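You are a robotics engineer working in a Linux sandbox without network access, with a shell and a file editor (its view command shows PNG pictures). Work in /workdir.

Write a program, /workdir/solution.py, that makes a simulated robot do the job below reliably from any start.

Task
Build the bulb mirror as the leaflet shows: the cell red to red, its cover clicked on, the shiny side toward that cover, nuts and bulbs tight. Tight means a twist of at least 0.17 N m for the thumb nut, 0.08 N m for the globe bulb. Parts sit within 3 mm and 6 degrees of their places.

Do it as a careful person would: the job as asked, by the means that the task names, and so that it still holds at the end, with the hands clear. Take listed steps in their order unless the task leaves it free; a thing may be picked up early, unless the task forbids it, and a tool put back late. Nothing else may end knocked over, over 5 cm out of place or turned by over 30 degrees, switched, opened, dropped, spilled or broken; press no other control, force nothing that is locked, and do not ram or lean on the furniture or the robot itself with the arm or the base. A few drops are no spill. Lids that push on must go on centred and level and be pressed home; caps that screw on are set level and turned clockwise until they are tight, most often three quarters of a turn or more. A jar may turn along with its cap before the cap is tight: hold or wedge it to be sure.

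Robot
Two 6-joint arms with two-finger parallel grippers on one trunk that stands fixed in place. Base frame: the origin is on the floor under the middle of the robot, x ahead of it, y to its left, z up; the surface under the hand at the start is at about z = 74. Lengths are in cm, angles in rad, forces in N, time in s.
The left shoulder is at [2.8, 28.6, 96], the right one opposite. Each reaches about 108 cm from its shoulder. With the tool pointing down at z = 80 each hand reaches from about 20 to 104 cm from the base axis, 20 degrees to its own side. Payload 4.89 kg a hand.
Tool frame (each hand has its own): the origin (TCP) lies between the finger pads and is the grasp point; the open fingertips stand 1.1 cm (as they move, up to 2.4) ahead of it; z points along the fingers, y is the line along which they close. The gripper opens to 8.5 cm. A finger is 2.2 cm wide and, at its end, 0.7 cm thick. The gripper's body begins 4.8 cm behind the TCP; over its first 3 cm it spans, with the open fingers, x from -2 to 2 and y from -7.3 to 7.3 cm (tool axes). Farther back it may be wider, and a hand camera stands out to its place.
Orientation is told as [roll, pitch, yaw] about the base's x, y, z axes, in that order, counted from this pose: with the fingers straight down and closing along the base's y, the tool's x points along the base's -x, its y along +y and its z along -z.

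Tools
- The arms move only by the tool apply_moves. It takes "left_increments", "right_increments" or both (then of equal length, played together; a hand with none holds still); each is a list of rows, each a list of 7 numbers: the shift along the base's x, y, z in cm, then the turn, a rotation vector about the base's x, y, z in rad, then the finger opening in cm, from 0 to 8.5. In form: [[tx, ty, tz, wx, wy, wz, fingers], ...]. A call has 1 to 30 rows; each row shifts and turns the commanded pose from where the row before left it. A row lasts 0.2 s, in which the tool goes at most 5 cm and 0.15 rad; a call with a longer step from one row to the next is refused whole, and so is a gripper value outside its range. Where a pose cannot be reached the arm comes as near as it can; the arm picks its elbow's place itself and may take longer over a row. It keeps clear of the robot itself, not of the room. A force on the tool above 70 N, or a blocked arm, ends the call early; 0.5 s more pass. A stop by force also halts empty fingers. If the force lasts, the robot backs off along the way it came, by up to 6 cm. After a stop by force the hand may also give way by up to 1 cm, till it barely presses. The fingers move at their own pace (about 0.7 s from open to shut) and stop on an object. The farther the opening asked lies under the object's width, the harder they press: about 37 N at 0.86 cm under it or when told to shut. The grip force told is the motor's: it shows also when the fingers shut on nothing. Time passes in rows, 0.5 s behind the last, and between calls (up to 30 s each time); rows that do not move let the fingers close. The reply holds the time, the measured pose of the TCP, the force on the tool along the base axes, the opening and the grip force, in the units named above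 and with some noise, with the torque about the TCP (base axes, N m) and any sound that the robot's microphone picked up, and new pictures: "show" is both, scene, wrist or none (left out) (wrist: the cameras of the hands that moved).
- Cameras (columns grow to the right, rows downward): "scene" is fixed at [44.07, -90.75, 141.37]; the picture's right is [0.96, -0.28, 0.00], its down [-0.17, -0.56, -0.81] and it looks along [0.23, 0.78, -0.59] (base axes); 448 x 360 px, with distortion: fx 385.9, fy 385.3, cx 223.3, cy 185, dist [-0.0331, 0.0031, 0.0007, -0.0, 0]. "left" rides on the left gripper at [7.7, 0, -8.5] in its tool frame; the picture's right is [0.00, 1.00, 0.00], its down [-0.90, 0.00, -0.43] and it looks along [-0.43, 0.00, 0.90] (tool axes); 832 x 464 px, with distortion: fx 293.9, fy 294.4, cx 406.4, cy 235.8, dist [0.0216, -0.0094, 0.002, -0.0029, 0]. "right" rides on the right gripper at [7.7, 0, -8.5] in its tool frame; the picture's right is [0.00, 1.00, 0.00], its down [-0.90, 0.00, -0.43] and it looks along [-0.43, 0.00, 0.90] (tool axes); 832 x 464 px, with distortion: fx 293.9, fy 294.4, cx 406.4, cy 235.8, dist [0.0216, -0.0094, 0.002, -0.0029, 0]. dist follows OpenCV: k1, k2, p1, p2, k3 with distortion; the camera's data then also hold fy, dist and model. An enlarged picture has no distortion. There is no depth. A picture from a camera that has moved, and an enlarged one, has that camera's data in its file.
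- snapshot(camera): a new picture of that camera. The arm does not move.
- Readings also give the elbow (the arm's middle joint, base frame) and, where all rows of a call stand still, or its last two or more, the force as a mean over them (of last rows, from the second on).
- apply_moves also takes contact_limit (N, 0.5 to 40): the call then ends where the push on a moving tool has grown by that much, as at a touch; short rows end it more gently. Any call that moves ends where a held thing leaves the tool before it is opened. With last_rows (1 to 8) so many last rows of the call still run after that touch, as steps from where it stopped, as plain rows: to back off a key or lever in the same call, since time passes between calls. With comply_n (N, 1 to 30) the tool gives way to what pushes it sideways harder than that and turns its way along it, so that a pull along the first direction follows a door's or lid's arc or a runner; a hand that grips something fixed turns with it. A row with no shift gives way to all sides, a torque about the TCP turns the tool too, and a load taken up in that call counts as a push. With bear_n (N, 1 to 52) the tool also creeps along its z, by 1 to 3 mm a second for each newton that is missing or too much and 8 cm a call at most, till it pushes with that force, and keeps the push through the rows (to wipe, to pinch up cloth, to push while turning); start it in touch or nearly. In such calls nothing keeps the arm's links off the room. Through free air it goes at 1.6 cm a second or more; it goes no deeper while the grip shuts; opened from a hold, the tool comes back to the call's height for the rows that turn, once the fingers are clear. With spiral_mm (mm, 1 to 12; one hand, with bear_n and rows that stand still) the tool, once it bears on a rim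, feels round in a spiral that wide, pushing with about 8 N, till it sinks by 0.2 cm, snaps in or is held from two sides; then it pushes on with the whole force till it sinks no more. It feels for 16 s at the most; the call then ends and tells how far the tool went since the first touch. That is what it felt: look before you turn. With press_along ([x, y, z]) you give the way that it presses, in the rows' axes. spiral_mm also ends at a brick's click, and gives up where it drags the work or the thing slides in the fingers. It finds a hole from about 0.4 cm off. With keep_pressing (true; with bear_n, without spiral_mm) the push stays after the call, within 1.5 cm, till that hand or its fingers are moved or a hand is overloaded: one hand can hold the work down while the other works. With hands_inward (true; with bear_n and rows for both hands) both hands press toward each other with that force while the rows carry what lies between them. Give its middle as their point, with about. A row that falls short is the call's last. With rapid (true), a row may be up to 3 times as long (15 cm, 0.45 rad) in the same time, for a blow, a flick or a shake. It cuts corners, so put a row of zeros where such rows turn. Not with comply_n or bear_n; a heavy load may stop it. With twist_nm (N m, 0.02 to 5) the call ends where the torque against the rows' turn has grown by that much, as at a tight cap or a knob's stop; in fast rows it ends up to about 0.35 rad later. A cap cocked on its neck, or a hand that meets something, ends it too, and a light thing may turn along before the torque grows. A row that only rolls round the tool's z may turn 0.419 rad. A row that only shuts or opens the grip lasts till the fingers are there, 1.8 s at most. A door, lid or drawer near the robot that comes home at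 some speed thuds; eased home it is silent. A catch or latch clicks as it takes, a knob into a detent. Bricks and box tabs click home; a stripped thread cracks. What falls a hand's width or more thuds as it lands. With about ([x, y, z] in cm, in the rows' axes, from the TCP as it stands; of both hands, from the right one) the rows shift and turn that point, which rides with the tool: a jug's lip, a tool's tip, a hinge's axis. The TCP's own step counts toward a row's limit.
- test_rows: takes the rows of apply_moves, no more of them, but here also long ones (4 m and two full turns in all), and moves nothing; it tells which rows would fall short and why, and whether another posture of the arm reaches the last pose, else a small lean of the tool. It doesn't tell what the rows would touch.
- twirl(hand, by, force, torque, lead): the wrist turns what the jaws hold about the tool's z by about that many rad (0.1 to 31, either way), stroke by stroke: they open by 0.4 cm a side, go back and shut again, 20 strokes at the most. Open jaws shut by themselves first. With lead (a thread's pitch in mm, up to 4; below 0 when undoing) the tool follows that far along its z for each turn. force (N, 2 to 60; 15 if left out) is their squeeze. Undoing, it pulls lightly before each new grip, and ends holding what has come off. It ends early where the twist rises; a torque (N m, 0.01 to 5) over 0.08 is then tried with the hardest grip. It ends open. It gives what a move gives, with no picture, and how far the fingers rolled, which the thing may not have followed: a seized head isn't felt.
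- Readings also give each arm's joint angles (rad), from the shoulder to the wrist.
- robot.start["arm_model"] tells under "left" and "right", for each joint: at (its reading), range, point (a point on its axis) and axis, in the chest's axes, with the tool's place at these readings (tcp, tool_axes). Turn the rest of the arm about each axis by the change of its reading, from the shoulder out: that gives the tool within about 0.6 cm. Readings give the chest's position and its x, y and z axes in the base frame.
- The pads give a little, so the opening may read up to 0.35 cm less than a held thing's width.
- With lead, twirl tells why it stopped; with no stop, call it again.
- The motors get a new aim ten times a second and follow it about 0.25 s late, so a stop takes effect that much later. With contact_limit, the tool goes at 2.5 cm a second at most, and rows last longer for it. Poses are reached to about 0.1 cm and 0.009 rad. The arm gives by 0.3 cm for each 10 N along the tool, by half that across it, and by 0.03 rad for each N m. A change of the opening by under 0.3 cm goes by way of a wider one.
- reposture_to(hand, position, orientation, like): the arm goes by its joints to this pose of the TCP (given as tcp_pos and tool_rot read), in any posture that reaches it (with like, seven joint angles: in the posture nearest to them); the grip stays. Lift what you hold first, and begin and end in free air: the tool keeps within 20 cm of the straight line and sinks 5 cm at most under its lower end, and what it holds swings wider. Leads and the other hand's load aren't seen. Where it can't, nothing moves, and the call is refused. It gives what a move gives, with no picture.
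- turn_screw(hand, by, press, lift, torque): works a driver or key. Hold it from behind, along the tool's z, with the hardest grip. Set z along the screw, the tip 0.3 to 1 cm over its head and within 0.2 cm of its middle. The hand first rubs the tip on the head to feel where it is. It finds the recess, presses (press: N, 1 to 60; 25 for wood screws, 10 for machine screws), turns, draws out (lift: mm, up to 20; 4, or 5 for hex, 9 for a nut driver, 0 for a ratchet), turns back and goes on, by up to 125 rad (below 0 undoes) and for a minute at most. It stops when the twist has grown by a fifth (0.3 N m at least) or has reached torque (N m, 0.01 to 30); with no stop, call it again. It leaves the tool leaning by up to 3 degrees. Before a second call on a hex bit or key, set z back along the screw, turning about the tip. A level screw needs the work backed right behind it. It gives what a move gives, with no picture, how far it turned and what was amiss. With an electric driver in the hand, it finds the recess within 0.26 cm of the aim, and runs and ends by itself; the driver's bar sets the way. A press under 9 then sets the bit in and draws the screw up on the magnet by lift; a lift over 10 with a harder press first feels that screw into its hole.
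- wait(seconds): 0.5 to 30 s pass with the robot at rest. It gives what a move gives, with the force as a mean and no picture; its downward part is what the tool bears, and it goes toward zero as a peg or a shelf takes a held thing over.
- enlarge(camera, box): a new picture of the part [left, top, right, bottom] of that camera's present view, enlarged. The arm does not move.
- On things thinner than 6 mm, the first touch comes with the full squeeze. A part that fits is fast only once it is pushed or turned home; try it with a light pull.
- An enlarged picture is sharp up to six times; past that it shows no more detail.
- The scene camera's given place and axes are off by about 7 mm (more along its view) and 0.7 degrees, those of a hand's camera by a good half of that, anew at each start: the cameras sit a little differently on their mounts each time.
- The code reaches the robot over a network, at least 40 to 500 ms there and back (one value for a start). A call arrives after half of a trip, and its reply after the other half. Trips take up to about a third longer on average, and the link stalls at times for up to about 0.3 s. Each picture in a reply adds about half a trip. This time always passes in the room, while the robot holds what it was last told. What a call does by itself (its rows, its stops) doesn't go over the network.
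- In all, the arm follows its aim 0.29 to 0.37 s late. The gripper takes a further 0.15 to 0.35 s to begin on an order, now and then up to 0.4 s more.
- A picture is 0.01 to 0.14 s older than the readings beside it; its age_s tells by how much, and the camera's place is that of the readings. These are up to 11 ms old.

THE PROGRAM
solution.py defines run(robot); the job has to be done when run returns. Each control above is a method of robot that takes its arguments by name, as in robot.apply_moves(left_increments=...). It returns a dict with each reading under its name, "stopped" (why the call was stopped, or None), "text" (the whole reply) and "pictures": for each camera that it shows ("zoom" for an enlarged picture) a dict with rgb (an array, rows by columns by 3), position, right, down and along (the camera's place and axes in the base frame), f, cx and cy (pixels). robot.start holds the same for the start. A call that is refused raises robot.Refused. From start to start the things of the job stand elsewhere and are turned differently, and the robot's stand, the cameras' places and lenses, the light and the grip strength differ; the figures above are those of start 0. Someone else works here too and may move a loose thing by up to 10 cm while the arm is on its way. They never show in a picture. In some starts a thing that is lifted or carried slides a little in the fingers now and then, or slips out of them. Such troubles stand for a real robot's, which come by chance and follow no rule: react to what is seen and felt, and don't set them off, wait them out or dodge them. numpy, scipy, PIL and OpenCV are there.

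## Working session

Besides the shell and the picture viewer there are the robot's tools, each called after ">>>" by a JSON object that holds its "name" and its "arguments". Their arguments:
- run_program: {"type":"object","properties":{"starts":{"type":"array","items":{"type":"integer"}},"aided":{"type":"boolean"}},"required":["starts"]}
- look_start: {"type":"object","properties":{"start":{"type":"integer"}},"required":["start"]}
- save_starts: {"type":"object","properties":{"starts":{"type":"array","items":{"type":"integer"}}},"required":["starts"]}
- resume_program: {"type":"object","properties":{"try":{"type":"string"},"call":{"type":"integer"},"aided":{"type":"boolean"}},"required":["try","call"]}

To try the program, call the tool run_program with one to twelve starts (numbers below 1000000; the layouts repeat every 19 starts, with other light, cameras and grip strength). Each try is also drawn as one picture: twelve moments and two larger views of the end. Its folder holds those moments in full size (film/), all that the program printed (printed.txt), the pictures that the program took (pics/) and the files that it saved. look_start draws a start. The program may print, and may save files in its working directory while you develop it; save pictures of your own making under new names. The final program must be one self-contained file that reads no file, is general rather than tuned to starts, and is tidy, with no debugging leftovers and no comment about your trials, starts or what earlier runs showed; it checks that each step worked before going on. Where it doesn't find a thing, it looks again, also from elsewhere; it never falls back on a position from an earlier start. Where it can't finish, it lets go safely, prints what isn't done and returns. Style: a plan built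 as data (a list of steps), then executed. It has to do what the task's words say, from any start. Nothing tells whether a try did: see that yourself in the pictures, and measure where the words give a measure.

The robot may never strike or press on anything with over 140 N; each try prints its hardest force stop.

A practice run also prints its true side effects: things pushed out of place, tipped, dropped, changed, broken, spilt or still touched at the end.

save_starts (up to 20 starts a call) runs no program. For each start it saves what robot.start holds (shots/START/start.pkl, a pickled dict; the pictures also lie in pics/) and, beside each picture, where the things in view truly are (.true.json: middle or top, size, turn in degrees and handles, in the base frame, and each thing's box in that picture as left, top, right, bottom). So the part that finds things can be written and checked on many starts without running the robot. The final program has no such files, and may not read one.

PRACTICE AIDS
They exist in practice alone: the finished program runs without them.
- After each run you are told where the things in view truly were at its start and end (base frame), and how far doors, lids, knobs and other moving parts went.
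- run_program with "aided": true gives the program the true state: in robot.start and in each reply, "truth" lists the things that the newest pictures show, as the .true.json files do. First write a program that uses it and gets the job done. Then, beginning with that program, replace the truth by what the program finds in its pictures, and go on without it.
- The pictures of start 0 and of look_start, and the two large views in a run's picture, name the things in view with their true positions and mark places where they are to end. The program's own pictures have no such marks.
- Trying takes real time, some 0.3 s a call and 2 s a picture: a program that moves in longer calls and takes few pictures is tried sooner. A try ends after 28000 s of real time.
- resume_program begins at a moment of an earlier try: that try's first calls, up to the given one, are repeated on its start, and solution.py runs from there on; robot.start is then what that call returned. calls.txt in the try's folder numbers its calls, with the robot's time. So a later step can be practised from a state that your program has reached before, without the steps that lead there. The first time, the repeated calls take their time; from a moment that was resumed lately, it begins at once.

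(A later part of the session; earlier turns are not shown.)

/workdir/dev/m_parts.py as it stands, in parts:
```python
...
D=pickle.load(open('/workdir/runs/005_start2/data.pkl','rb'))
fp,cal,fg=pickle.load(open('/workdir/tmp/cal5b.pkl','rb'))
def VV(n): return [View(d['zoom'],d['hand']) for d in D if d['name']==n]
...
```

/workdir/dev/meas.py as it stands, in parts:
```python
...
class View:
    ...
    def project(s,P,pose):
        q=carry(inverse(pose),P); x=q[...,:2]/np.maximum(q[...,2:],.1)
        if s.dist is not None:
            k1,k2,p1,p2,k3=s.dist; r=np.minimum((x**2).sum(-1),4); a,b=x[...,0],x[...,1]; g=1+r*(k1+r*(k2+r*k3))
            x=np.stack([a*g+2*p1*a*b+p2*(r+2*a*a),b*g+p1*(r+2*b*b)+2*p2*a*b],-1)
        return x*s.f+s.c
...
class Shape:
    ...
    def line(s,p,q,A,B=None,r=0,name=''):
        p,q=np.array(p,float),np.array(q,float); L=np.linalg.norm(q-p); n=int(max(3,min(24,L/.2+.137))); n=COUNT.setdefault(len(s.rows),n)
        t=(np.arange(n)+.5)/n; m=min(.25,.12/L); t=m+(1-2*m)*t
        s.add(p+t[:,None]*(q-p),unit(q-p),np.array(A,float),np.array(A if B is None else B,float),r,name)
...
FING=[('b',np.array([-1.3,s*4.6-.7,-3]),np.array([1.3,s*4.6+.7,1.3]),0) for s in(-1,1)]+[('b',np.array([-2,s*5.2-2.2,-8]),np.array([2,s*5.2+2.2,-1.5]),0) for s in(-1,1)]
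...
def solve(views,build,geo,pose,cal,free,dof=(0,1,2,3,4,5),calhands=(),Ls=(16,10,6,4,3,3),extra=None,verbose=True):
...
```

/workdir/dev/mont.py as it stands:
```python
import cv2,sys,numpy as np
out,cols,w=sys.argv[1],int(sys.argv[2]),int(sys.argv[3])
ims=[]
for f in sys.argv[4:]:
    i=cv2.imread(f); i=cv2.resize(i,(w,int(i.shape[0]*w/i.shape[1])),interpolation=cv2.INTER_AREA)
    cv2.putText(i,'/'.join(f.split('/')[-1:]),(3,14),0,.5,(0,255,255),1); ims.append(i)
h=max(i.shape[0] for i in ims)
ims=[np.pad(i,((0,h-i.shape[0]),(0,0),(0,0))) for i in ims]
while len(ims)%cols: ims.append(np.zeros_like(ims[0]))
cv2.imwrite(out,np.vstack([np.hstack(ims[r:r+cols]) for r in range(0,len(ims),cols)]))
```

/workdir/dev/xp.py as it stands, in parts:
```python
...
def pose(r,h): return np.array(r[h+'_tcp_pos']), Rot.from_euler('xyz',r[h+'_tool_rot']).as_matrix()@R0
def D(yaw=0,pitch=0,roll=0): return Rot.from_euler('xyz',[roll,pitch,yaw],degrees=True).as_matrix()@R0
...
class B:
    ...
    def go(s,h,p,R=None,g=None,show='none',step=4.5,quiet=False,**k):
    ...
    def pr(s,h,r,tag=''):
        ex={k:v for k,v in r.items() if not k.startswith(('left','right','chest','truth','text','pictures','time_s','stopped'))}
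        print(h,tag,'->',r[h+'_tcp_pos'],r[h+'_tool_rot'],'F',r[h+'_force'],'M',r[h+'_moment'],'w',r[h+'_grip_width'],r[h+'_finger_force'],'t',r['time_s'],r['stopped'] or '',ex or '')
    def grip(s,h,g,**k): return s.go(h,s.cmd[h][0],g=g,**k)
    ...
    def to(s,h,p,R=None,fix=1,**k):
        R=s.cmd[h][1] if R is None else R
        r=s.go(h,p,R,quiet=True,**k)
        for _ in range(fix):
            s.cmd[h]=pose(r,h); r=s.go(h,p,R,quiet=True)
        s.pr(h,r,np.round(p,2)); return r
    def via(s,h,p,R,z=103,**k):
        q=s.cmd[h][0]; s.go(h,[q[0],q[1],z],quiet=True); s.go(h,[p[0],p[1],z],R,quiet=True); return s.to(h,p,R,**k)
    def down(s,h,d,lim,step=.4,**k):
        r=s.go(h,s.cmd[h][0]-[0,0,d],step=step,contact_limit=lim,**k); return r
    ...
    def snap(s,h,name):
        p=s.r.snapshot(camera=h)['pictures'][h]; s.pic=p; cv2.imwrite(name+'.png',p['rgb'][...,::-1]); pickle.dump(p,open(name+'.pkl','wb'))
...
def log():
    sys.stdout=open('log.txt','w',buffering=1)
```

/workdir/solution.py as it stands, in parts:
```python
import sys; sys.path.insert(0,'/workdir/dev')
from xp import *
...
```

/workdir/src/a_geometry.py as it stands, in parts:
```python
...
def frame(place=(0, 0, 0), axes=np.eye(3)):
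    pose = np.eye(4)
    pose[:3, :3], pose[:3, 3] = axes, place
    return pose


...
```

```bash
cd /workdir; d=$(ls -d runs/* | tail -1); cut -c1-300 $d/log.txt | tail -n +12; python3 dev/mont.py tmp/m1.png 2 832 $d/g[123].png $d/h_nut.png $d/t_nut*.png
```

```text
right [ 45 -25 104] -> [44.97, -25.01, 104.13] [-0.002, -0.002, 1.571] F [-0.4, -0.4, -0.3] M [0.0, 0.04, -0.01] w 5.03 0.1 t 245.4  
right [61.76 -9.4  83.6 ] -> [61.76, -9.41, 83.57] [-0.002, -0.206, 1.573] F [1.0, -0.2, -0.1] M [0.02, 0.01, 0.0] w 4.18 0.0 t 252.9  
right [61.76 -7.93 76.71] -> [61.7, -7.85, 76.65] [0.0, -0.206, 1.573] F [-0.2, 0.1, -0.2] M [0.03, -0.01, -0.03] w 4.18 0.1 t 257.0  
right [61.76 -7.93 76.71] -> [61.7, -7.84, 76.69] [-0.002, -0.209, 1.572] F [0.1, -0.3, 0.6] M [0.0, 0.02, 0.01] w 2.39 28.6 t 259.6  
right [61.76 -9.4  83.6 ] -> [61.67, -9.31, 83.64] [-0.002, -0.209, 1.572] F [-0.1, -0.4, -0.4] M [0.03, -0.02, 0.0] w 2.39 29.3 t 261.2  
right [47.   -7.04 79.69] -> [46.86, -6.99, 79.72] [-0.002, -0.209, 1.572] F [0.1, 0.2, -1.1] M [0.0, -0.03, -0.04] w 2.39 29.0 t 263.1  
right [47.   -7.04 79.69] -> [46.86, -6.99, 79.7] [-0.002, -0.209, 1.572] F [-0.4, -0.3, -0.6] M [0.02, 0.01, -0.02] w 2.39 28.8 t 264.4  
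right [47.   -6.41 77.21] -> [46.83, -6.37, 77.21] [-0.002, -0.209, 1.572] F [-0.9, 0.3, -0.7] M [0.03, 0.0, 0.01] w 2.39 29.0 t 265.7  
right [47.   -6.41 76.41] -> [46.92, -6.4, 76.93] [-0.002, -0.209, 1.572] F [1.0, 0.5, 0.6] M [-0.03, -0.01, 0.02] w 2.39 29.1 t 267.4 stopped in row 4 (right hand): the force on the tool changed by as much as was asked; the commanded pose now lies on the row's line, as far along as the tool got 
right [46.92 -6.4  76.93] -> [46.91, -6.39, 76.92] [-0.002, -0.209, 1.572] F [0.9, -0.3, -0.2] M [0.02, -0.01, -0.02] w 4.25 0.0 t 269.1  
right [47.  -6.  79.8] -> [47.08, -6.01, 79.84] [0.005, -0.004, -0.004] F [0.1, 0.1, 0.6] M [-0.02, 0.01, 0.01] w 4.25 0.1 t 272.5  
right [47.  -6.  79.8] -> [47.08, -6.02, 79.82] [0.005, -0.004, -0.002] F [0.3, -0.2, 1.1] M [0.01, 0.01, -0.01] w 4.25 0.0 t 273.9  
right [47.  -6.  79.8] -> [47.08, -6.02, 79.82] [0.005, -0.004, -0.002] F [0.3, -0.6, 0.3] M [-0.01, -0.01, 0.0] w 4.25 0.0 t 275.1  
right [47.  -6.  79.8] -> [47.08, -6.02, 79.82] [0.005, -0.004, -0.002] F [0.1, 0.6, -0.2] M [-0.01, 0.0, 0.01] w 4.25 0.0 t 276.4  
right [47.  -6.  79.8] -> [47.08, -6.02, 79.82] [0.005, -0.004, -0.002] F [0.1, 0.3, -0.2] M [0.0, 0.01, 0.0] w 4.25 0.0 t 277.6  
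right [47.  -6.  79.8] -> [46.97, -6.02, 79.84] [-0.003, 0.005, -0.002] F [-0.7, 0.2, 0.0] M [0.0, -0.04, 0.03] w 4.25 0.0 t 280.1  
right [47.  -6.  79.8] -> [46.98, -5.92, 79.83] [-0.003, -0.003, -0.002] F [-0.2, 0.3, -0.4] M [-0.01, 0.02, -0.01] w 4.25 0.0 t 282.7  
right [47.  -6.  79.8] -> [46.97, -6.01, 79.73] [-0.003, -0.003, -0.002] F [0.2, -0.2, 0.0] M [-0.03, -0.01, 0.02] w 4.25 0.0 t 285.2  
right [47.  -6.  79.8] -> [47.11, -6.01, 79.83] [0.005, 0.005, 0.007] F [0.6, 0.3, -0.3] M [-0.02, -0.05, -0.05] w 4.25 0.1 t 287.7  
right [47.  -6.  79.8] -> [46.98, -6.02, 79.85] [-0.003, -0.003, -0.002] F [-0.5, 0.7, -0.2] M [-0.01, -0.04, -0.01] w 4.25 0.0 t 290.2  
right [47.   -6.   76.75] -> [47.05, -5.94, 76.76] [0.005, -0.003, -0.002] F [0.1, -0.3, -0.4] M [0.01, 0.0, 0.03] w 4.25 0.0 t 292.7  
right [47.   -6.   76.75] -> [47.05, -5.95, 76.76] [0.005, -0.003, -0.002] F [0.4, 0.2, -0.2] M [-0.02, -0.02, 0.01] w 2.42 29.1 t 295.2  
right [62.52 -2.9  93.65] -> [62.51, -2.89, 93.65] [0.002, 0.002, -0.002] F [-0.2, 0.2, -0.9] M [0.02, 0.02, 0.0] w 2.42 28.7 t 302.1  
right [62.52 -2.9  91.45] -> [62.48, -2.89, 93.12] [0.002, 0.002, -0.002] F [0.0, 0.2, 1.1] M [0.0, 0.01, -0.01] w 2.42 29.2 t 304.8 stopped in row 5 (right hand): the force on the tool changed by as much as was asked; the commanded pose now lies on the row's line, as far along as the tool got 
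right bear 4 {} -> [62.49, -2.89, 93.12] [0.002, 0.002, -0.002] F [0.2, -0.5, 3.0] M [0.02, 0.0, 0.04] w 2.42 29.0 t 307.1  
right twirl -> [62.48, -3.02, 92.83] [0.005, -0.016, 0.576] F [0.1, 0.5, 0.2] M [0.0, 0.04, 0.03] w 3.72 0.1 t 370.2  {'fingers rolled': 12.008, 'strokes': 6}
right twirl -> [62.39, -3.07, 92.65] [0.016, 0.017, -2.0] F [0.8, 1.0, 0.3] M [0.01, -0.01, 0.01] w 3.64 0.0 t 414.4  {'fingers rolled': 12.008, 'strokes': 5}
right twirl -> [62.32, -3.14, 92.94] [-0.012, -0.007, 1.541] F [0.4, -0.4, 0.7] M [0.0, -0.01, 0.02] w 0.0 23.8 t 442.6 the grip shut on nothing {'fingers rolled': 0.506, 'strokes': 1}
```

View /workdir/tmp/m1.png

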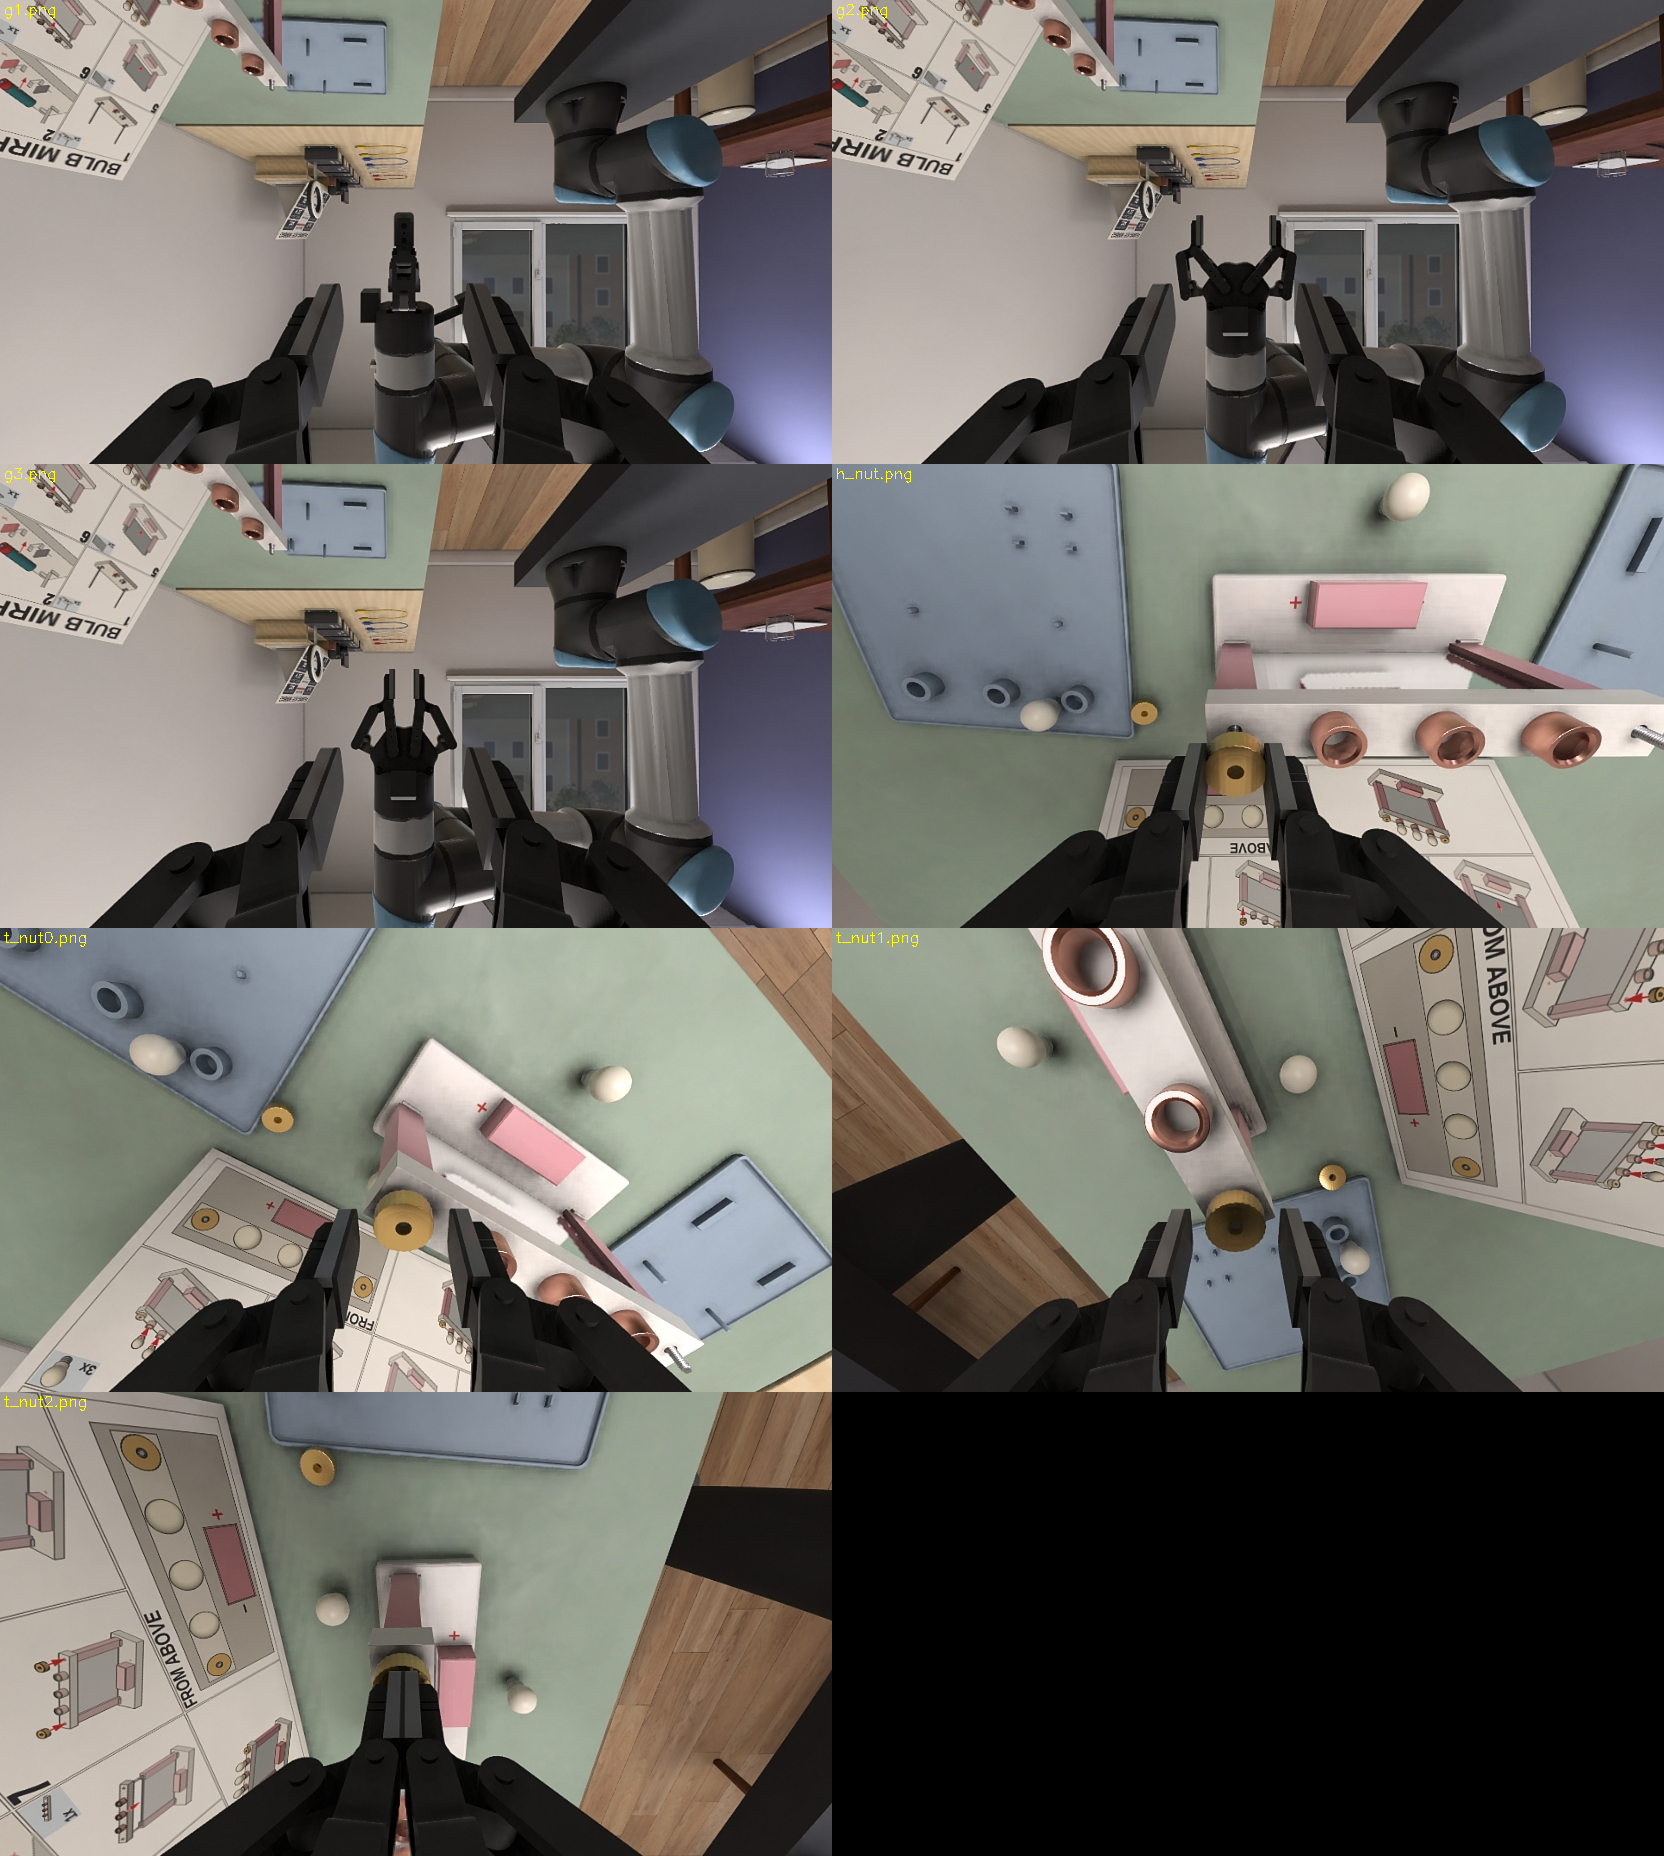

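```bash
cd /workdir/dev; cat > m_t.py <<'E'
from m_parts import *
import meas
meas.FING[:]=[]
g=dict(z0=.28,H=1.265,R=1.235,hr=.34)
for n,z,xy in (('h_nut',90.9,(62.5,-2.9)),('t_nut0',89.8,(62.45,-3)),('t_nut1',89.3,(62.45,-3))):
    v=View(pickle.load(open(f'/workdir/runs/007_start2/{n}.pkl','rb')),'right'); v.dist=np.array(v.dist)
    p,_,_=solve([v],nut,g,frame([*xy,z]),cal,[],(0,1,2),Ls=(24,16,10,6,6))
E
python3 m_t.py | grep pose; python3 - <<'E'
import pickle,cv2,numpy as np,sys
sys.path.insert(0,'/workdir/dev')
from meas import *
_,cal,_=pickle.load(open('/workdir/tmp/cal5b.pkl','rb'))
out=[]
for n in('g1','g2','g3'):
    v=View(pickle.load(open(f'/workdir/runs/007_start2/{n}.pkl','rb')),'right')
    a=np.arange(-11,11,.04); b=np.arange(-3.5,27,.04); A,Bz=np.meshgrid(a,b)
    P=np.stack([45+A,15+0*A,108+Bz],-1); u=v.project(P,v.told@cal['right']).astype(np.float32)
    im=cv2.remap(v.rgb[...,::-1],u[...,0],u[...,1],cv2.INTER_CUBIC); im=(255*(im/255.)**.6).astype(np.uint8)
    for x in range(-10,11,2): cv2.line(im,(int((x+11)*25),0),(int((x+11)*25),999),(0,200,0),1); cv2.putText(im,str(x),(int((x+11)*25),12),0,.4,(0,0,255))
    for z in range(-2,27,2): cv2.line(im,(0,int((z+3.5)*25)),(999,int((z+3.5)*25)),(0,200,0),1); cv2.putText(im,str(z),(0,int((z+3.5)*25)),0,.4,(0,0,255))
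    out.append(im)
cv2.imwrite('/workdir/tmp/m1.png',np.hstack(out))
E
```

```text
pose [62.465 -2.881 90.734] [0. 0. 0.]
pose [62.435 -3.031 89.424] [0. 0. 0.]
pose [62.414 -3.025 89.257] [0. 0. 0.]
```

View /workdir/tmp/m1.png

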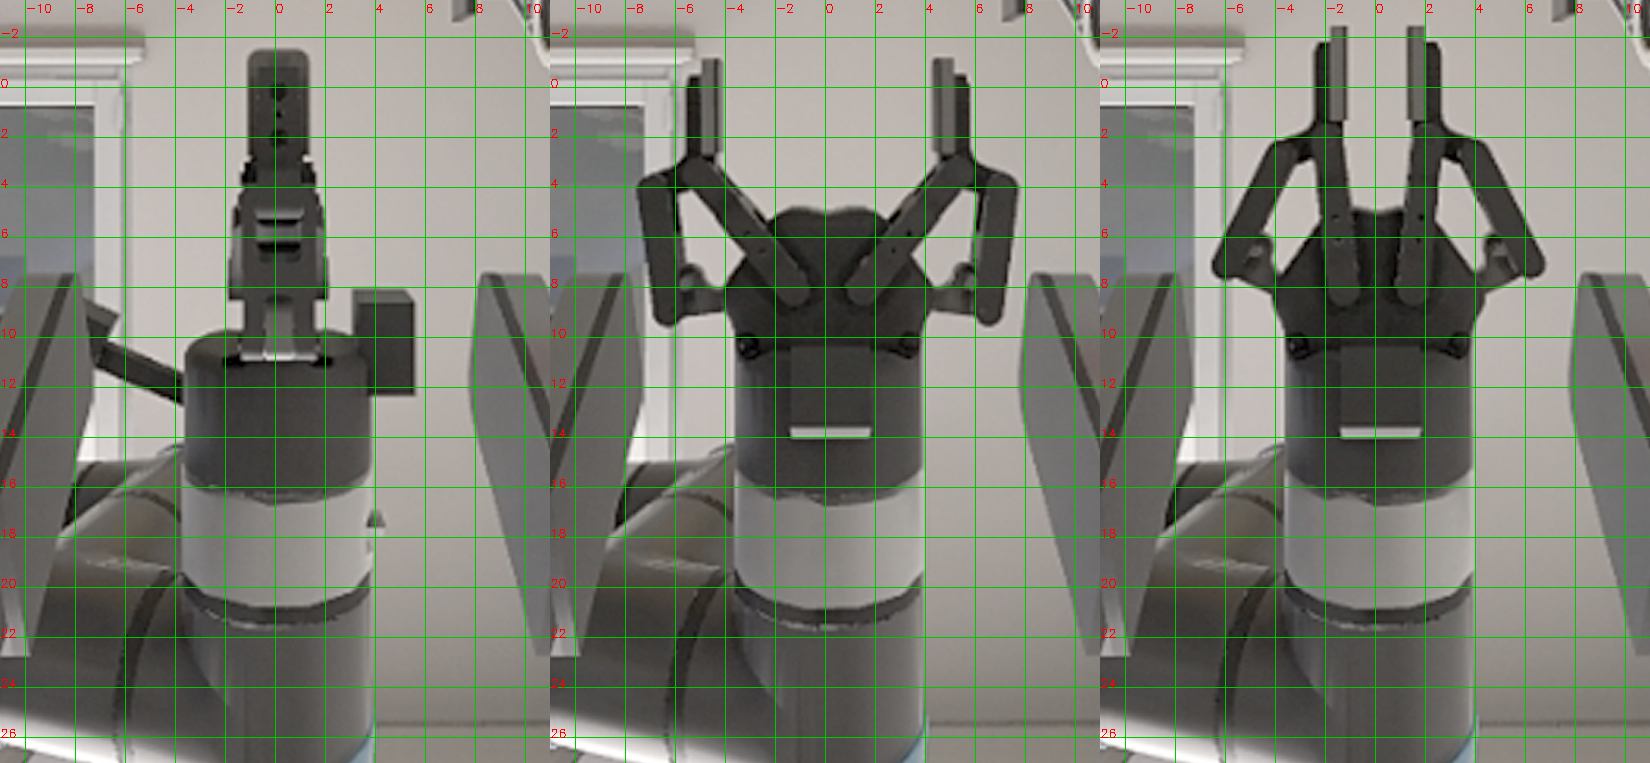

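```bash
cd /workdir
cat > solution.py <<'E'
import sys; sys.path.insert(0,'/workdir/dev')
from xp import *
def F(x,y,z): return np.array([60.463+y,6.98-x,74+z])
def run(robot):
    log(); b=B(robot); L,R='left','right'
    def mv(rows,tag,**k):
        r=robot.apply_moves(right_increments=rows,**k); b.pr(R,r,tag+f" j7={r['right_joint angles'][6]}"); b.cmd[R]=pose(r,R); b.last=r; return r
    def roll(a,g,lead,rate,tag,still=0,**k):
        n=int(np.ceil(abs(a)/rate)); return mv([[0,0,-lead*a/n/6.283,0,0,-a/n,g]]*n+[[0]*6+[g]]*still,tag,**k)
    def j7(): return b.last['right_joint angles'][6]
    def screw(P,w,lead,tw,strokes):
        for i in range(strokes):
            mv([[0]*6+[w+1]],'open'); roll(-2.8-j7(),w+1,0,.41,'back',2)
            z=b.cmd[R][0][2]; Rr=b.cmd[R][1]; b.g[R]=w+1; b.go(R,[*P[:2],z],D(np.degrees(np.arctan2(-Rr[1,0],-Rr[0,0]))),quiet=True)
            mv([[0]*6+[w-.2]],'shut')
            r=roll(2.8-j7(),w-.2,lead,.3,'turn',2,twist_nm=tw)
            if r['stopped']: break
        mv([[0]*6+[w+1]],'open'); roll(-1-j7(),w+1,0,.41,'back',2); mv([[0]*6+[0]],'shut')
    b.g[R]=4.2
    Rt=D(90,-12); n=np.array([61.761,-7.528,74.8])
    b.via(R,n-Rt@[0,0,9],Rt); b.go(R,n-Rt@[0,0,1.95],contact_limit=5,step=.5); b.grip(R,0); b.go(R,n-Rt@[0,0,9])
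    b.via(R,F(10,2,17.5)-Rt@[0,0,1.95],Rt,z=97); b.down(R,2,3,step=.2); b.grip(R,3.6)
    b.go(R,F(10,2,21),D(90)); b.to(R,F(10,2,15.6+2.6)); b.snap(R,'n0')
    screw(F(10,2,0),2.42,.1,.08,9); b.snap(R,'n1')
    for i in range(14):
        r=roll(.06,0,0,.03,'fine',5)
        if r['right_moment'][2]>.3: break
    mv([[0]*6+[4.5]],'open'); b.g[R]=4.5; b.snap(R,'n2'); b.go(R,F(10,2,24),D(90))
    b.via(R,[51.2,8.9,82],D(90),z=100); b.to(R,[51.2,8.9,77.04+1.3]); b.grip(R,2.3); b.snap(R,'b0')
    b.via(R,F(0,2,16.4+4.34+.6),D(90),z=100); b.down(R,2.5,3,step=.2); b.snap(R,'b1')
    screw(F(0,2,0),2.8,.2,.05,5); b.snap(R,'b2')
    for i in range(14):
        r=roll(.06,0,0,.03,'fine',5)
        if r['right_moment'][2]>.16: break
    mv([[0]*6+[4.5]],'open'); b.g[R]=4.5; b.snap(R,'b3'); b.go(R,F(0,2,28)); b.snap(R,'b4')
E
```

```text
(no output)
```

>>> {"name": "resume_program", "arguments": {"try": "runs/006_start2", "call": 111}}

```text
start 2: the program crashed; ended at 497 s after 118 calls; force stops 0; side effects: none; picture: runs/008_start2/film.png
truly, at the start (base frame, cm): mirror foot middle [60.5, 7.0, 82.2], turned -90.0 degrees; grooved post middle [62.9, 44.7, 80.0], turned 176.0 degrees; grooved post middle [62.0, 30.7, 80.0], turned 176.0 degrees; mirror panel middle [69.8, 37.3, 79.9], turned -94.0 degrees; light bar middle [50.7, 35.5, 76.7], turned -90.0 degrees; battery cell middle [53.0, -17.8, 75.4], turned -96.0 degrees; battery cover middle [46.7, -3.6, 75.2], turned -29.0 degrees; thumb nut middle [68.7, -12.2, 74.9], turned 70.0 degrees; thumb nut middle [61.8, -7.5, 74.6], turned 84.0 degrees; globe bulb middle [51.2, 8.9, 76.2], turned -116.0 degrees; globe bulb middle [67.7, -20.7, 76.7], turned -86.0 degrees; globe bulb middle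 [68.8, -1.3, 76.2], turned -175.0 degrees; frame tray middle [60.7, 37.8, 75.7], turned -94.0 degrees; bulb tray middle [59.0, -24.4, 75.0], turned -96.0 degrees; mirror leaflet middle [84.7, 4.8, 87.3], turned -90.0 degrees
truly, at the end (base frame, cm): mirror foot middle [60.5, 7.0, 82.2], turned -90.0 degrees; grooved post middle [62.5, -2.9, 81.7], turned 90.0 degrees; grooved post middle [62.5, 16.8, 81.7], turned -91.0 degrees; mirror panel middle [62.5, 6.9, 81.6], turned -90.0 degrees; light bar middle [62.6, 6.9, 88.8], turned -90.0 degrees; battery cover middle [58.1, 7.0, 77.5], turned -90.0 degrees; thumb nut middle [68.8, -12.3, 74.9], turned 71.0 degrees; thumb nut middle [67.1, -11.3, 75.2], turned 69.0 degrees; globe bulb middle [62.6, 6.9, 91.4], turned -98.0 degrees; globe bulb middle [67.7, -20.7, 76.7], turned -86.0 degrees; globe bulb middle [68.8, -1.3, 76.2], turned -175.0 degrees; mirror leaflet middle [84.7, 4.8, 87.3], turned -90.0 degrees; frame tray middle [60.7, 37.8, 75.7], turned -94.0 degrees; bulb tray middle [59.0, -24.4, 75.0], turned -96.0 degrees
Traceback (most recent call last):
  File "solution.py", line 31, in run
    screw(F(0,2,0),2.8,.2,.05,5); b.snap(R,'b2')
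    ~~~~~^^^^^^^^^^^^^^^^^^^^^^^
  File "solution.py", line 18, in screw
    mv([[0]*6+[w+1]],'open'); roll(-1-j7(),w+1,0,.41,'back',2); mv([[0]*6+[0]],'shut')
                              ~~~~^^^^^^^^^^^^^^^^^^^^^^^^^^^^
  File "solution.py", line 9, in roll
    n=int(np.ceil(abs(a)/rate)); return mv([[0,0,-lead*a/n/6.283,0,0,-a/n,g]]*n+[[0]*6+[g]]*still,tag,**k)
                                                 ~~~~~~~^~
ZeroDivisionError: float division by zero
```

```bash
cd /workdir; d=$(ls -d runs/* | tail -1); grep -v ' open \| back ' $d/log.txt | sed 's/(right hand).*got//; s/^right //' | cut -c1-210; python3 dev/mont.py tmp/m1.png 3 600 $d/n[012].png $d/b[0-4].png
```

```text
[61.76 -9.4  83.6 ] -> [61.75, -9.42, 83.6] [0.0, -0.215, 1.576] F [0.5, -0.2, 0.0] M [-0.01, 0.0, -0.04] w 4.25 0.1 t 224.8  
[61.76 -7.93 76.71] -> [61.75, -7.91, 76.69] [0.0, -0.215, 1.576] F [0.3, -0.5, -0.2] M [-0.03, -0.03, 0.01] w 4.25 0.1 t 228.9  
[61.76 -7.93 76.71] -> [61.73, -7.91, 76.71] [0.0, -0.215, 1.576] F [0.3, -0.5, 0.1] M [-0.02, 0.01, -0.04] w 2.38 28.6 t 231.2  
[61.76 -9.4  83.6 ] -> [61.75, -9.47, 83.7] [0.0, -0.215, 1.576] F [0.8, 0.4, -0.1] M [-0.03, 0.03, 0.05] w 2.38 0.1 t 232.7  
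[62.46 -3.43 93.41] -> [62.47, -3.45, 93.4] [-0.003, -0.211, 1.573] F [0.5, -0.3, -0.2] M [0.0, 0.02, 0.01] w 0.04 19.5 t 238.2  
[62.46 -3.43 91.41] -> [62.48, -3.44, 92.7] [-0.003, -0.211, 1.573] F [0.2, -0.2, -1.3] M [0.02, -0.01, 0.02] w 0.04 19.7 t 240.4 stopped in row 6  
[62.48 -3.44 92.7 ] -> [62.48, -3.44, 92.7] [-0.003, -0.211, 1.573] F [-0.1, 0.3, -0.5] M [0.03, -0.01, 0.01] w 3.6 0.1 t 242.3  
[62.46 -3.02 95.  ] -> [62.49, -3.04, 95.08] [0.0, 0.003, 1.563] F [0.1, 0.2, 0.2] M [-0.03, 0.05, -0.01] w 3.6 0.1 t 243.8  
[62.46 -3.02 92.2 ] -> [62.46, -3.06, 92.19] [0.0, 0.003, 1.573] F [0.1, -0.1, 0.2] M [0.0, -0.01, 0.02] w 3.6 0.1 t 246.2  
shut j7=-2.8 -> [62.46, -3.06, 92.17] [0.002, -0.007, -3.077] F [0.9, -1.0, 0.3] M [0.01, 0.0, 0.0] w 2.23 0.0 t 254.1  
turn j7=2.796 -> [62.5, -2.96, 92.21] [-0.002, -0.002, -2.387] F [0.2, 0.2, -0.7] M [0.02, 0.03, -0.04] w 2.23 0.0 t 259.4  
shut j7=-2.796 -> [62.45, -3.04, 92.19] [0.002, 0.004, -3.079] F [-0.3, -0.5, 0.3] M [0.0, 0.01, -0.03] w 2.21 0.0 t 268.2  
turn j7=2.798 -> [62.45, -3.04, 92.3] [-0.005, 0.004, -2.391] F [-0.4, -0.3, 0.4] M [0.0, -0.01, -0.01] w 2.21 0.0 t 273.4  
shut j7=-2.796 -> [62.43, -2.99, 92.21] [-0.007, 0.002, -3.082] F [0.2, -0.2, -0.3] M [-0.02, 0.0, 0.02] w 2.25 0.0 t 282.3  
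turn j7=2.803 -> [62.43, -3.02, 92.2] [-0.003, 0.0, -2.395] F [-1.0, 0.8, 0.2] M [-0.01, -0.01, 0.02] w 2.25 0.2 t 287.6  
shut j7=-2.798 -> [62.52, -3.07, 92.21] [0.0, 0.003, -3.079] F [0.4, 0.7, -0.8] M [0.03, 0.01, -0.01] w 2.24 0.0 t 296.3  
turn j7=2.803 -> [62.53, -3.03, 92.21] [-0.002, -0.006, -2.396] F [-0.5, 0.4, 0.8] M [-0.03, 0.01, 0.02] w 2.24 0.0 t 301.5  
shut j7=-2.8 -> [62.49, -3.06, 92.19] [0.0, -0.002, -3.077] F [0.4, -0.4, -0.1] M [-0.01, 0.0, 0.02] w 2.23 0.0 t 310.3  
turn j7=2.796 -> [62.46, -2.97, 92.21] [-0.005, -0.002, -2.389] F [0.5, 0.1, -0.2] M [-0.02, -0.02, 0.01] w 2.23 0.1 t 315.6  
shut j7=-2.794 -> [62.46, -2.99, 92.22] [0.004, 0.0, -3.081] F [0.1, 0.1, -0.3] M [0.02, 0.02, 0.0] w 2.23 0.0 t 324.4  
turn j7=2.798 -> [62.52, -3.0, 92.21] [-0.002, -0.002, -2.389] F [0.2, 0.4, 0.0] M [-0.03, 0.02, 0.04] w 2.23 0.0 t 329.7  
shut j7=-2.798 -> [62.4, -3.09, 92.22] [-0.005, 0.005, -3.081] F [-0.6, 0.2, -0.6] M [0.0, 0.03, 0.01] w 2.21 0.0 t 338.8  
turn j7=2.798 -> [62.44, -3.07, 92.22] [-0.002, 0.0, -2.391] F [0.0, -0.3, 0.4] M [0.03, 0.0, -0.01] w 2.21 0.1 t 344.1  
shut j7=-2.796 -> [62.51, -3.03, 92.21] [0.0, -0.005, -3.08] F [0.0, 0.7, 0.2] M [-0.02, 0.01, 0.03] w 2.24 0.0 t 353.0  
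turn j7=2.796 -> [62.49, -3.02, 92.23] [-0.007, -0.002, -2.391] F [-1.0, 0.4, 0.0] M [0.0, -0.02, 0.03] w 2.24 0.1 t 358.3  
shut j7=-2.791 -> [62.47, -3.0, 92.22] [-0.002, 0.005, -3.084] F [1.4, -0.3, 0.5] M [0.0, 0.0, 0.02] w 2.24 0.0 t 367.2  
turn j7=2.793 -> [62.48, -3.02, 92.21] [-0.004, 0.0, -2.386] F [0.0, 0.2, -0.3] M [0.0, 0.0, 0.0] w 2.24 0.1 t 372.5  
shut j7=-0.993 -> [62.47, -3.06, 92.2] [-0.002, -0.001, 1.399] F [0.7, -0.9, 1.0] M [0.01, -0.01, -0.02] w 0.57 27.9 t 379.5  
fine j7=-0.939 -> [62.47, -3.06, 92.2] [-0.002, -0.002, 1.345] F [-0.2, 0.9, -0.4] M [0.02, -0.01, 0.03] w 0.57 28.0 t 382.7  
fine j7=-0.881 -> [62.47, -3.06, 92.2] [-0.001, -0.001, 1.288] F [0.1, 0.0, 0.1] M [-0.01, -0.01, 0.03] w 0.53 27.6 t 385.1  
fine j7=-0.819 -> [62.46, -3.05, 92.2] [-0.002, -0.002, 1.225] F [0.8, 0.2, 0.1] M [0.0, -0.01, 0.07] w 0.54 27.5 t 387.6  
fine j7=-0.761 -> [62.46, -3.05, 92.2] [-0.002, -0.002, 1.168] F [1.3, -0.6, -0.9] M [-0.02, 0.0, 0.08] w 0.54 27.9 t 390.0  
fine j7=-0.695 -> [62.46, -3.05, 92.2] [-0.002, -0.002, 1.101] F [-0.2, 0.1, 0.1] M [-0.01, 0.0, 0.06] w 0.54 27.9 t 392.5  
fine j7=-0.635 -> [62.45, -3.04, 92.2] [-0.002, -0.002, 1.042] F [0.2, -0.5, -0.8] M [0.01, 0.0, 0.07] w 0.54 28.1 t 395.0  
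fine j7=-0.572 -> [62.45, -3.04, 92.2] [-0.002, -0.002, 0.979] F [0.0, 0.4, 0.9] M [0.0, -0.02, 0.03] w 0.54 27.2 t 397.4  
fine j7=-0.517 -> [62.45, -3.04, 92.2] [-0.002, -0.002, 0.925] F [0.1, -0.2, 0.0] M [-0.01, 0.02, 0.03] w 0.54 27.4 t 399.9  
fine j7=-0.456 -> [62.45, -3.04, 92.2] [0.0, -0.001, 0.862] F [-1.1, -0.1, -0.1] M [0.0, 0.0, 0.0] w 0.54 28.0 t 402.3  
fine j7=-0.396 -> [62.42, -3.04, 92.19] [-0.001, -0.002, 0.805] F [-0.1, 0.6, -0.4] M [-0.01, -0.01, 0.08] w 0.48 27.8 t 404.8  
fine j7=-0.337 -> [62.42, -3.04, 92.19] [-0.002, -0.002, 0.745] F [0.0, -1.0, 0.0] M [0.05, -0.03, 0.07] w 0.54 27.6 t 407.3  
fine j7=-0.278 -> [62.42, -3.04, 92.19] [-0.002, -0.002, 0.684] F [-0.2, -0.7, 0.0] M [-0.02, 0.01, 0.06] w 0.54 27.8 t 409.8  
fine j7=-0.216 -> [62.42, -3.04, 92.19] [-0.002, -0.002, 0.625] F [-0.1, 0.3, 0.7] M [0.04, 0.0, 0.03] w 0.54 27.2 t 412.3  
fine j7=-0.159 -> [62.41, -3.03, 92.19] [-0.002, -0.002, 0.567] F [0.5, 0.5, -1.3] M [0.02, 0.02, 0.04] w 0.54 27.2 t 414.7  
[62.46 -3.02 98.  ] -> [62.55, -3.1, 98.15] [-0.002, 0.002, 1.572] F [-0.5, 0.6, -0.1] M [0.0, 0.0, -0.01] w 4.49 0.0 t 420.0  
[51.2  8.9 82. ] -> [51.26, 8.91, 82.1] [-0.002, 0.002, 1.569] F [0.0, 0.7, 0.2] M [-0.01, -0.03, 0.04] w 4.49 0.1 t 426.2  
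[51.2   8.9  78.34] -> [51.25, 8.88, 78.38] [-0.002, -0.007, 1.571] F [0.8, 0.4, -0.2] M [-0.01, -0.01, -0.03] w 4.49 0.1 t 428.8  
[51.2   8.9  78.34] -> [51.24, 8.87, 78.38] [-0.002, -0.007, 1.571] F [-0.2, 0.2, 0.1] M [0.01, 0.02, 0.03] w 2.74 14.5 t 431.3  
[62.46  6.98 95.34] -> [62.48, 6.99, 95.29] [-0.002, 0.002, 1.571] F [-0.7, -0.3, 0.1] M [-0.04, 0.02, 0.0] w 2.74 13.8 t 438.6  
[62.46  6.98 92.84] -> [62.47, 6.95, 94.32] [-0.002, 0.002, 1.571] F [-0.7, 0.0, 0.1] M [0.04, 0.0, 0.06] w 2.74 13.9 t 441.2 stopped in row 8  
shut j7=-2.805 -> [62.47, 6.96, 94.32] [0.0, 0.002, -2.944] F [0.3, 0.9, -0.6] M [0.02, -0.02, -0.01] w 3.8 0.0 t 450.2  
turn j7=2.8 -> [62.48, 6.96, 94.08] [0.0, 0.002, -2.267] F [0.1, -0.5, 0.4] M [0.01, 0.05, 0.02] w 2.77 4.4 t 455.4  
shut j7=-2.8 -> [62.46, 6.99, 94.09] [-0.002, 0.002, -2.95] F [0.0, -0.3, 0.2] M [-0.03, -0.02, -0.02] w 2.78 2.8 t 464.5  
turn j7=2.794 -> [62.5, 6.94, 93.85] [-0.006, 0.002, -2.264] F [0.5, -0.5, 0.4] M [-0.01, 0.0, -0.02] w 2.78 3.4 t 469.8  
shut j7=-2.794 -> [62.5, 6.97, 94.0] [-0.002, 0.0, -2.955] F [0.0, -0.7, -0.1] M [-0.01, -0.02, 0.04] w 2.76 2.7 t 478.7  
turn j7=2.801 -> [62.46, 6.94, 93.72] [-0.002, 0.0, -2.269] F [-1.3, -0.6, 0.1] M [0.0, -0.03, -0.05] w 2.76 3.2 t 483.9  
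shut j7=-2.8 -> [62.43, 6.97, 93.75] [0.0, 0.0, -2.949] F [0.4, -0.6, -0.6] M [0.01, 0.01, -0.01] w 2.74 2.6 t 493.0  
turn j7=-0.998 -> [62.44, 6.97, 93.68] [-0.001, 0.0, 1.534] F [0.7, 0.4, 0.1] M [0.01, -0.03, -0.03] w 2.74 2.9 t 495.5 stopped in row 8 (right hand): the torque grew by the amount asked; the commanded pose is 
```

```bash
cd /workdir
cat > solution.py <<'E'
import sys; sys.path.insert(0,'/workdir/dev')
from xp import *
def run(robot):
    log(); b=B(robot); data=[]; t0=time.time()
    for L,R,pitch in [((46,44),(46,-10),5),((72,44),(72,-10),5),((72,10),(72,-44),5),((46,10),(46,-44),5)]:
        rows={}
        for h,p in(('left',L),('right',R)):
            rows[h]=b.rows(h,[*p,112],D(0,pitch)); b.cmd[h]=(np.array([*p,112.]),D(0,pitch))
        n=max(len(v) for v in rows.values())+2
        r=robot.apply_moves(**{h+'_increments':v+[[0]*6+[8.5]]*(n-len(v)) for h,v in rows.items()},show='wrist'); b.pr('left',r); b.pr('right',r)
        data+=[(h,r['pictures'][h]) for h in('left','right')]
    pickle.dump(data,open('survey.pkl','wb')); print(t0,time.time())
E
```

```text
(no output)
```

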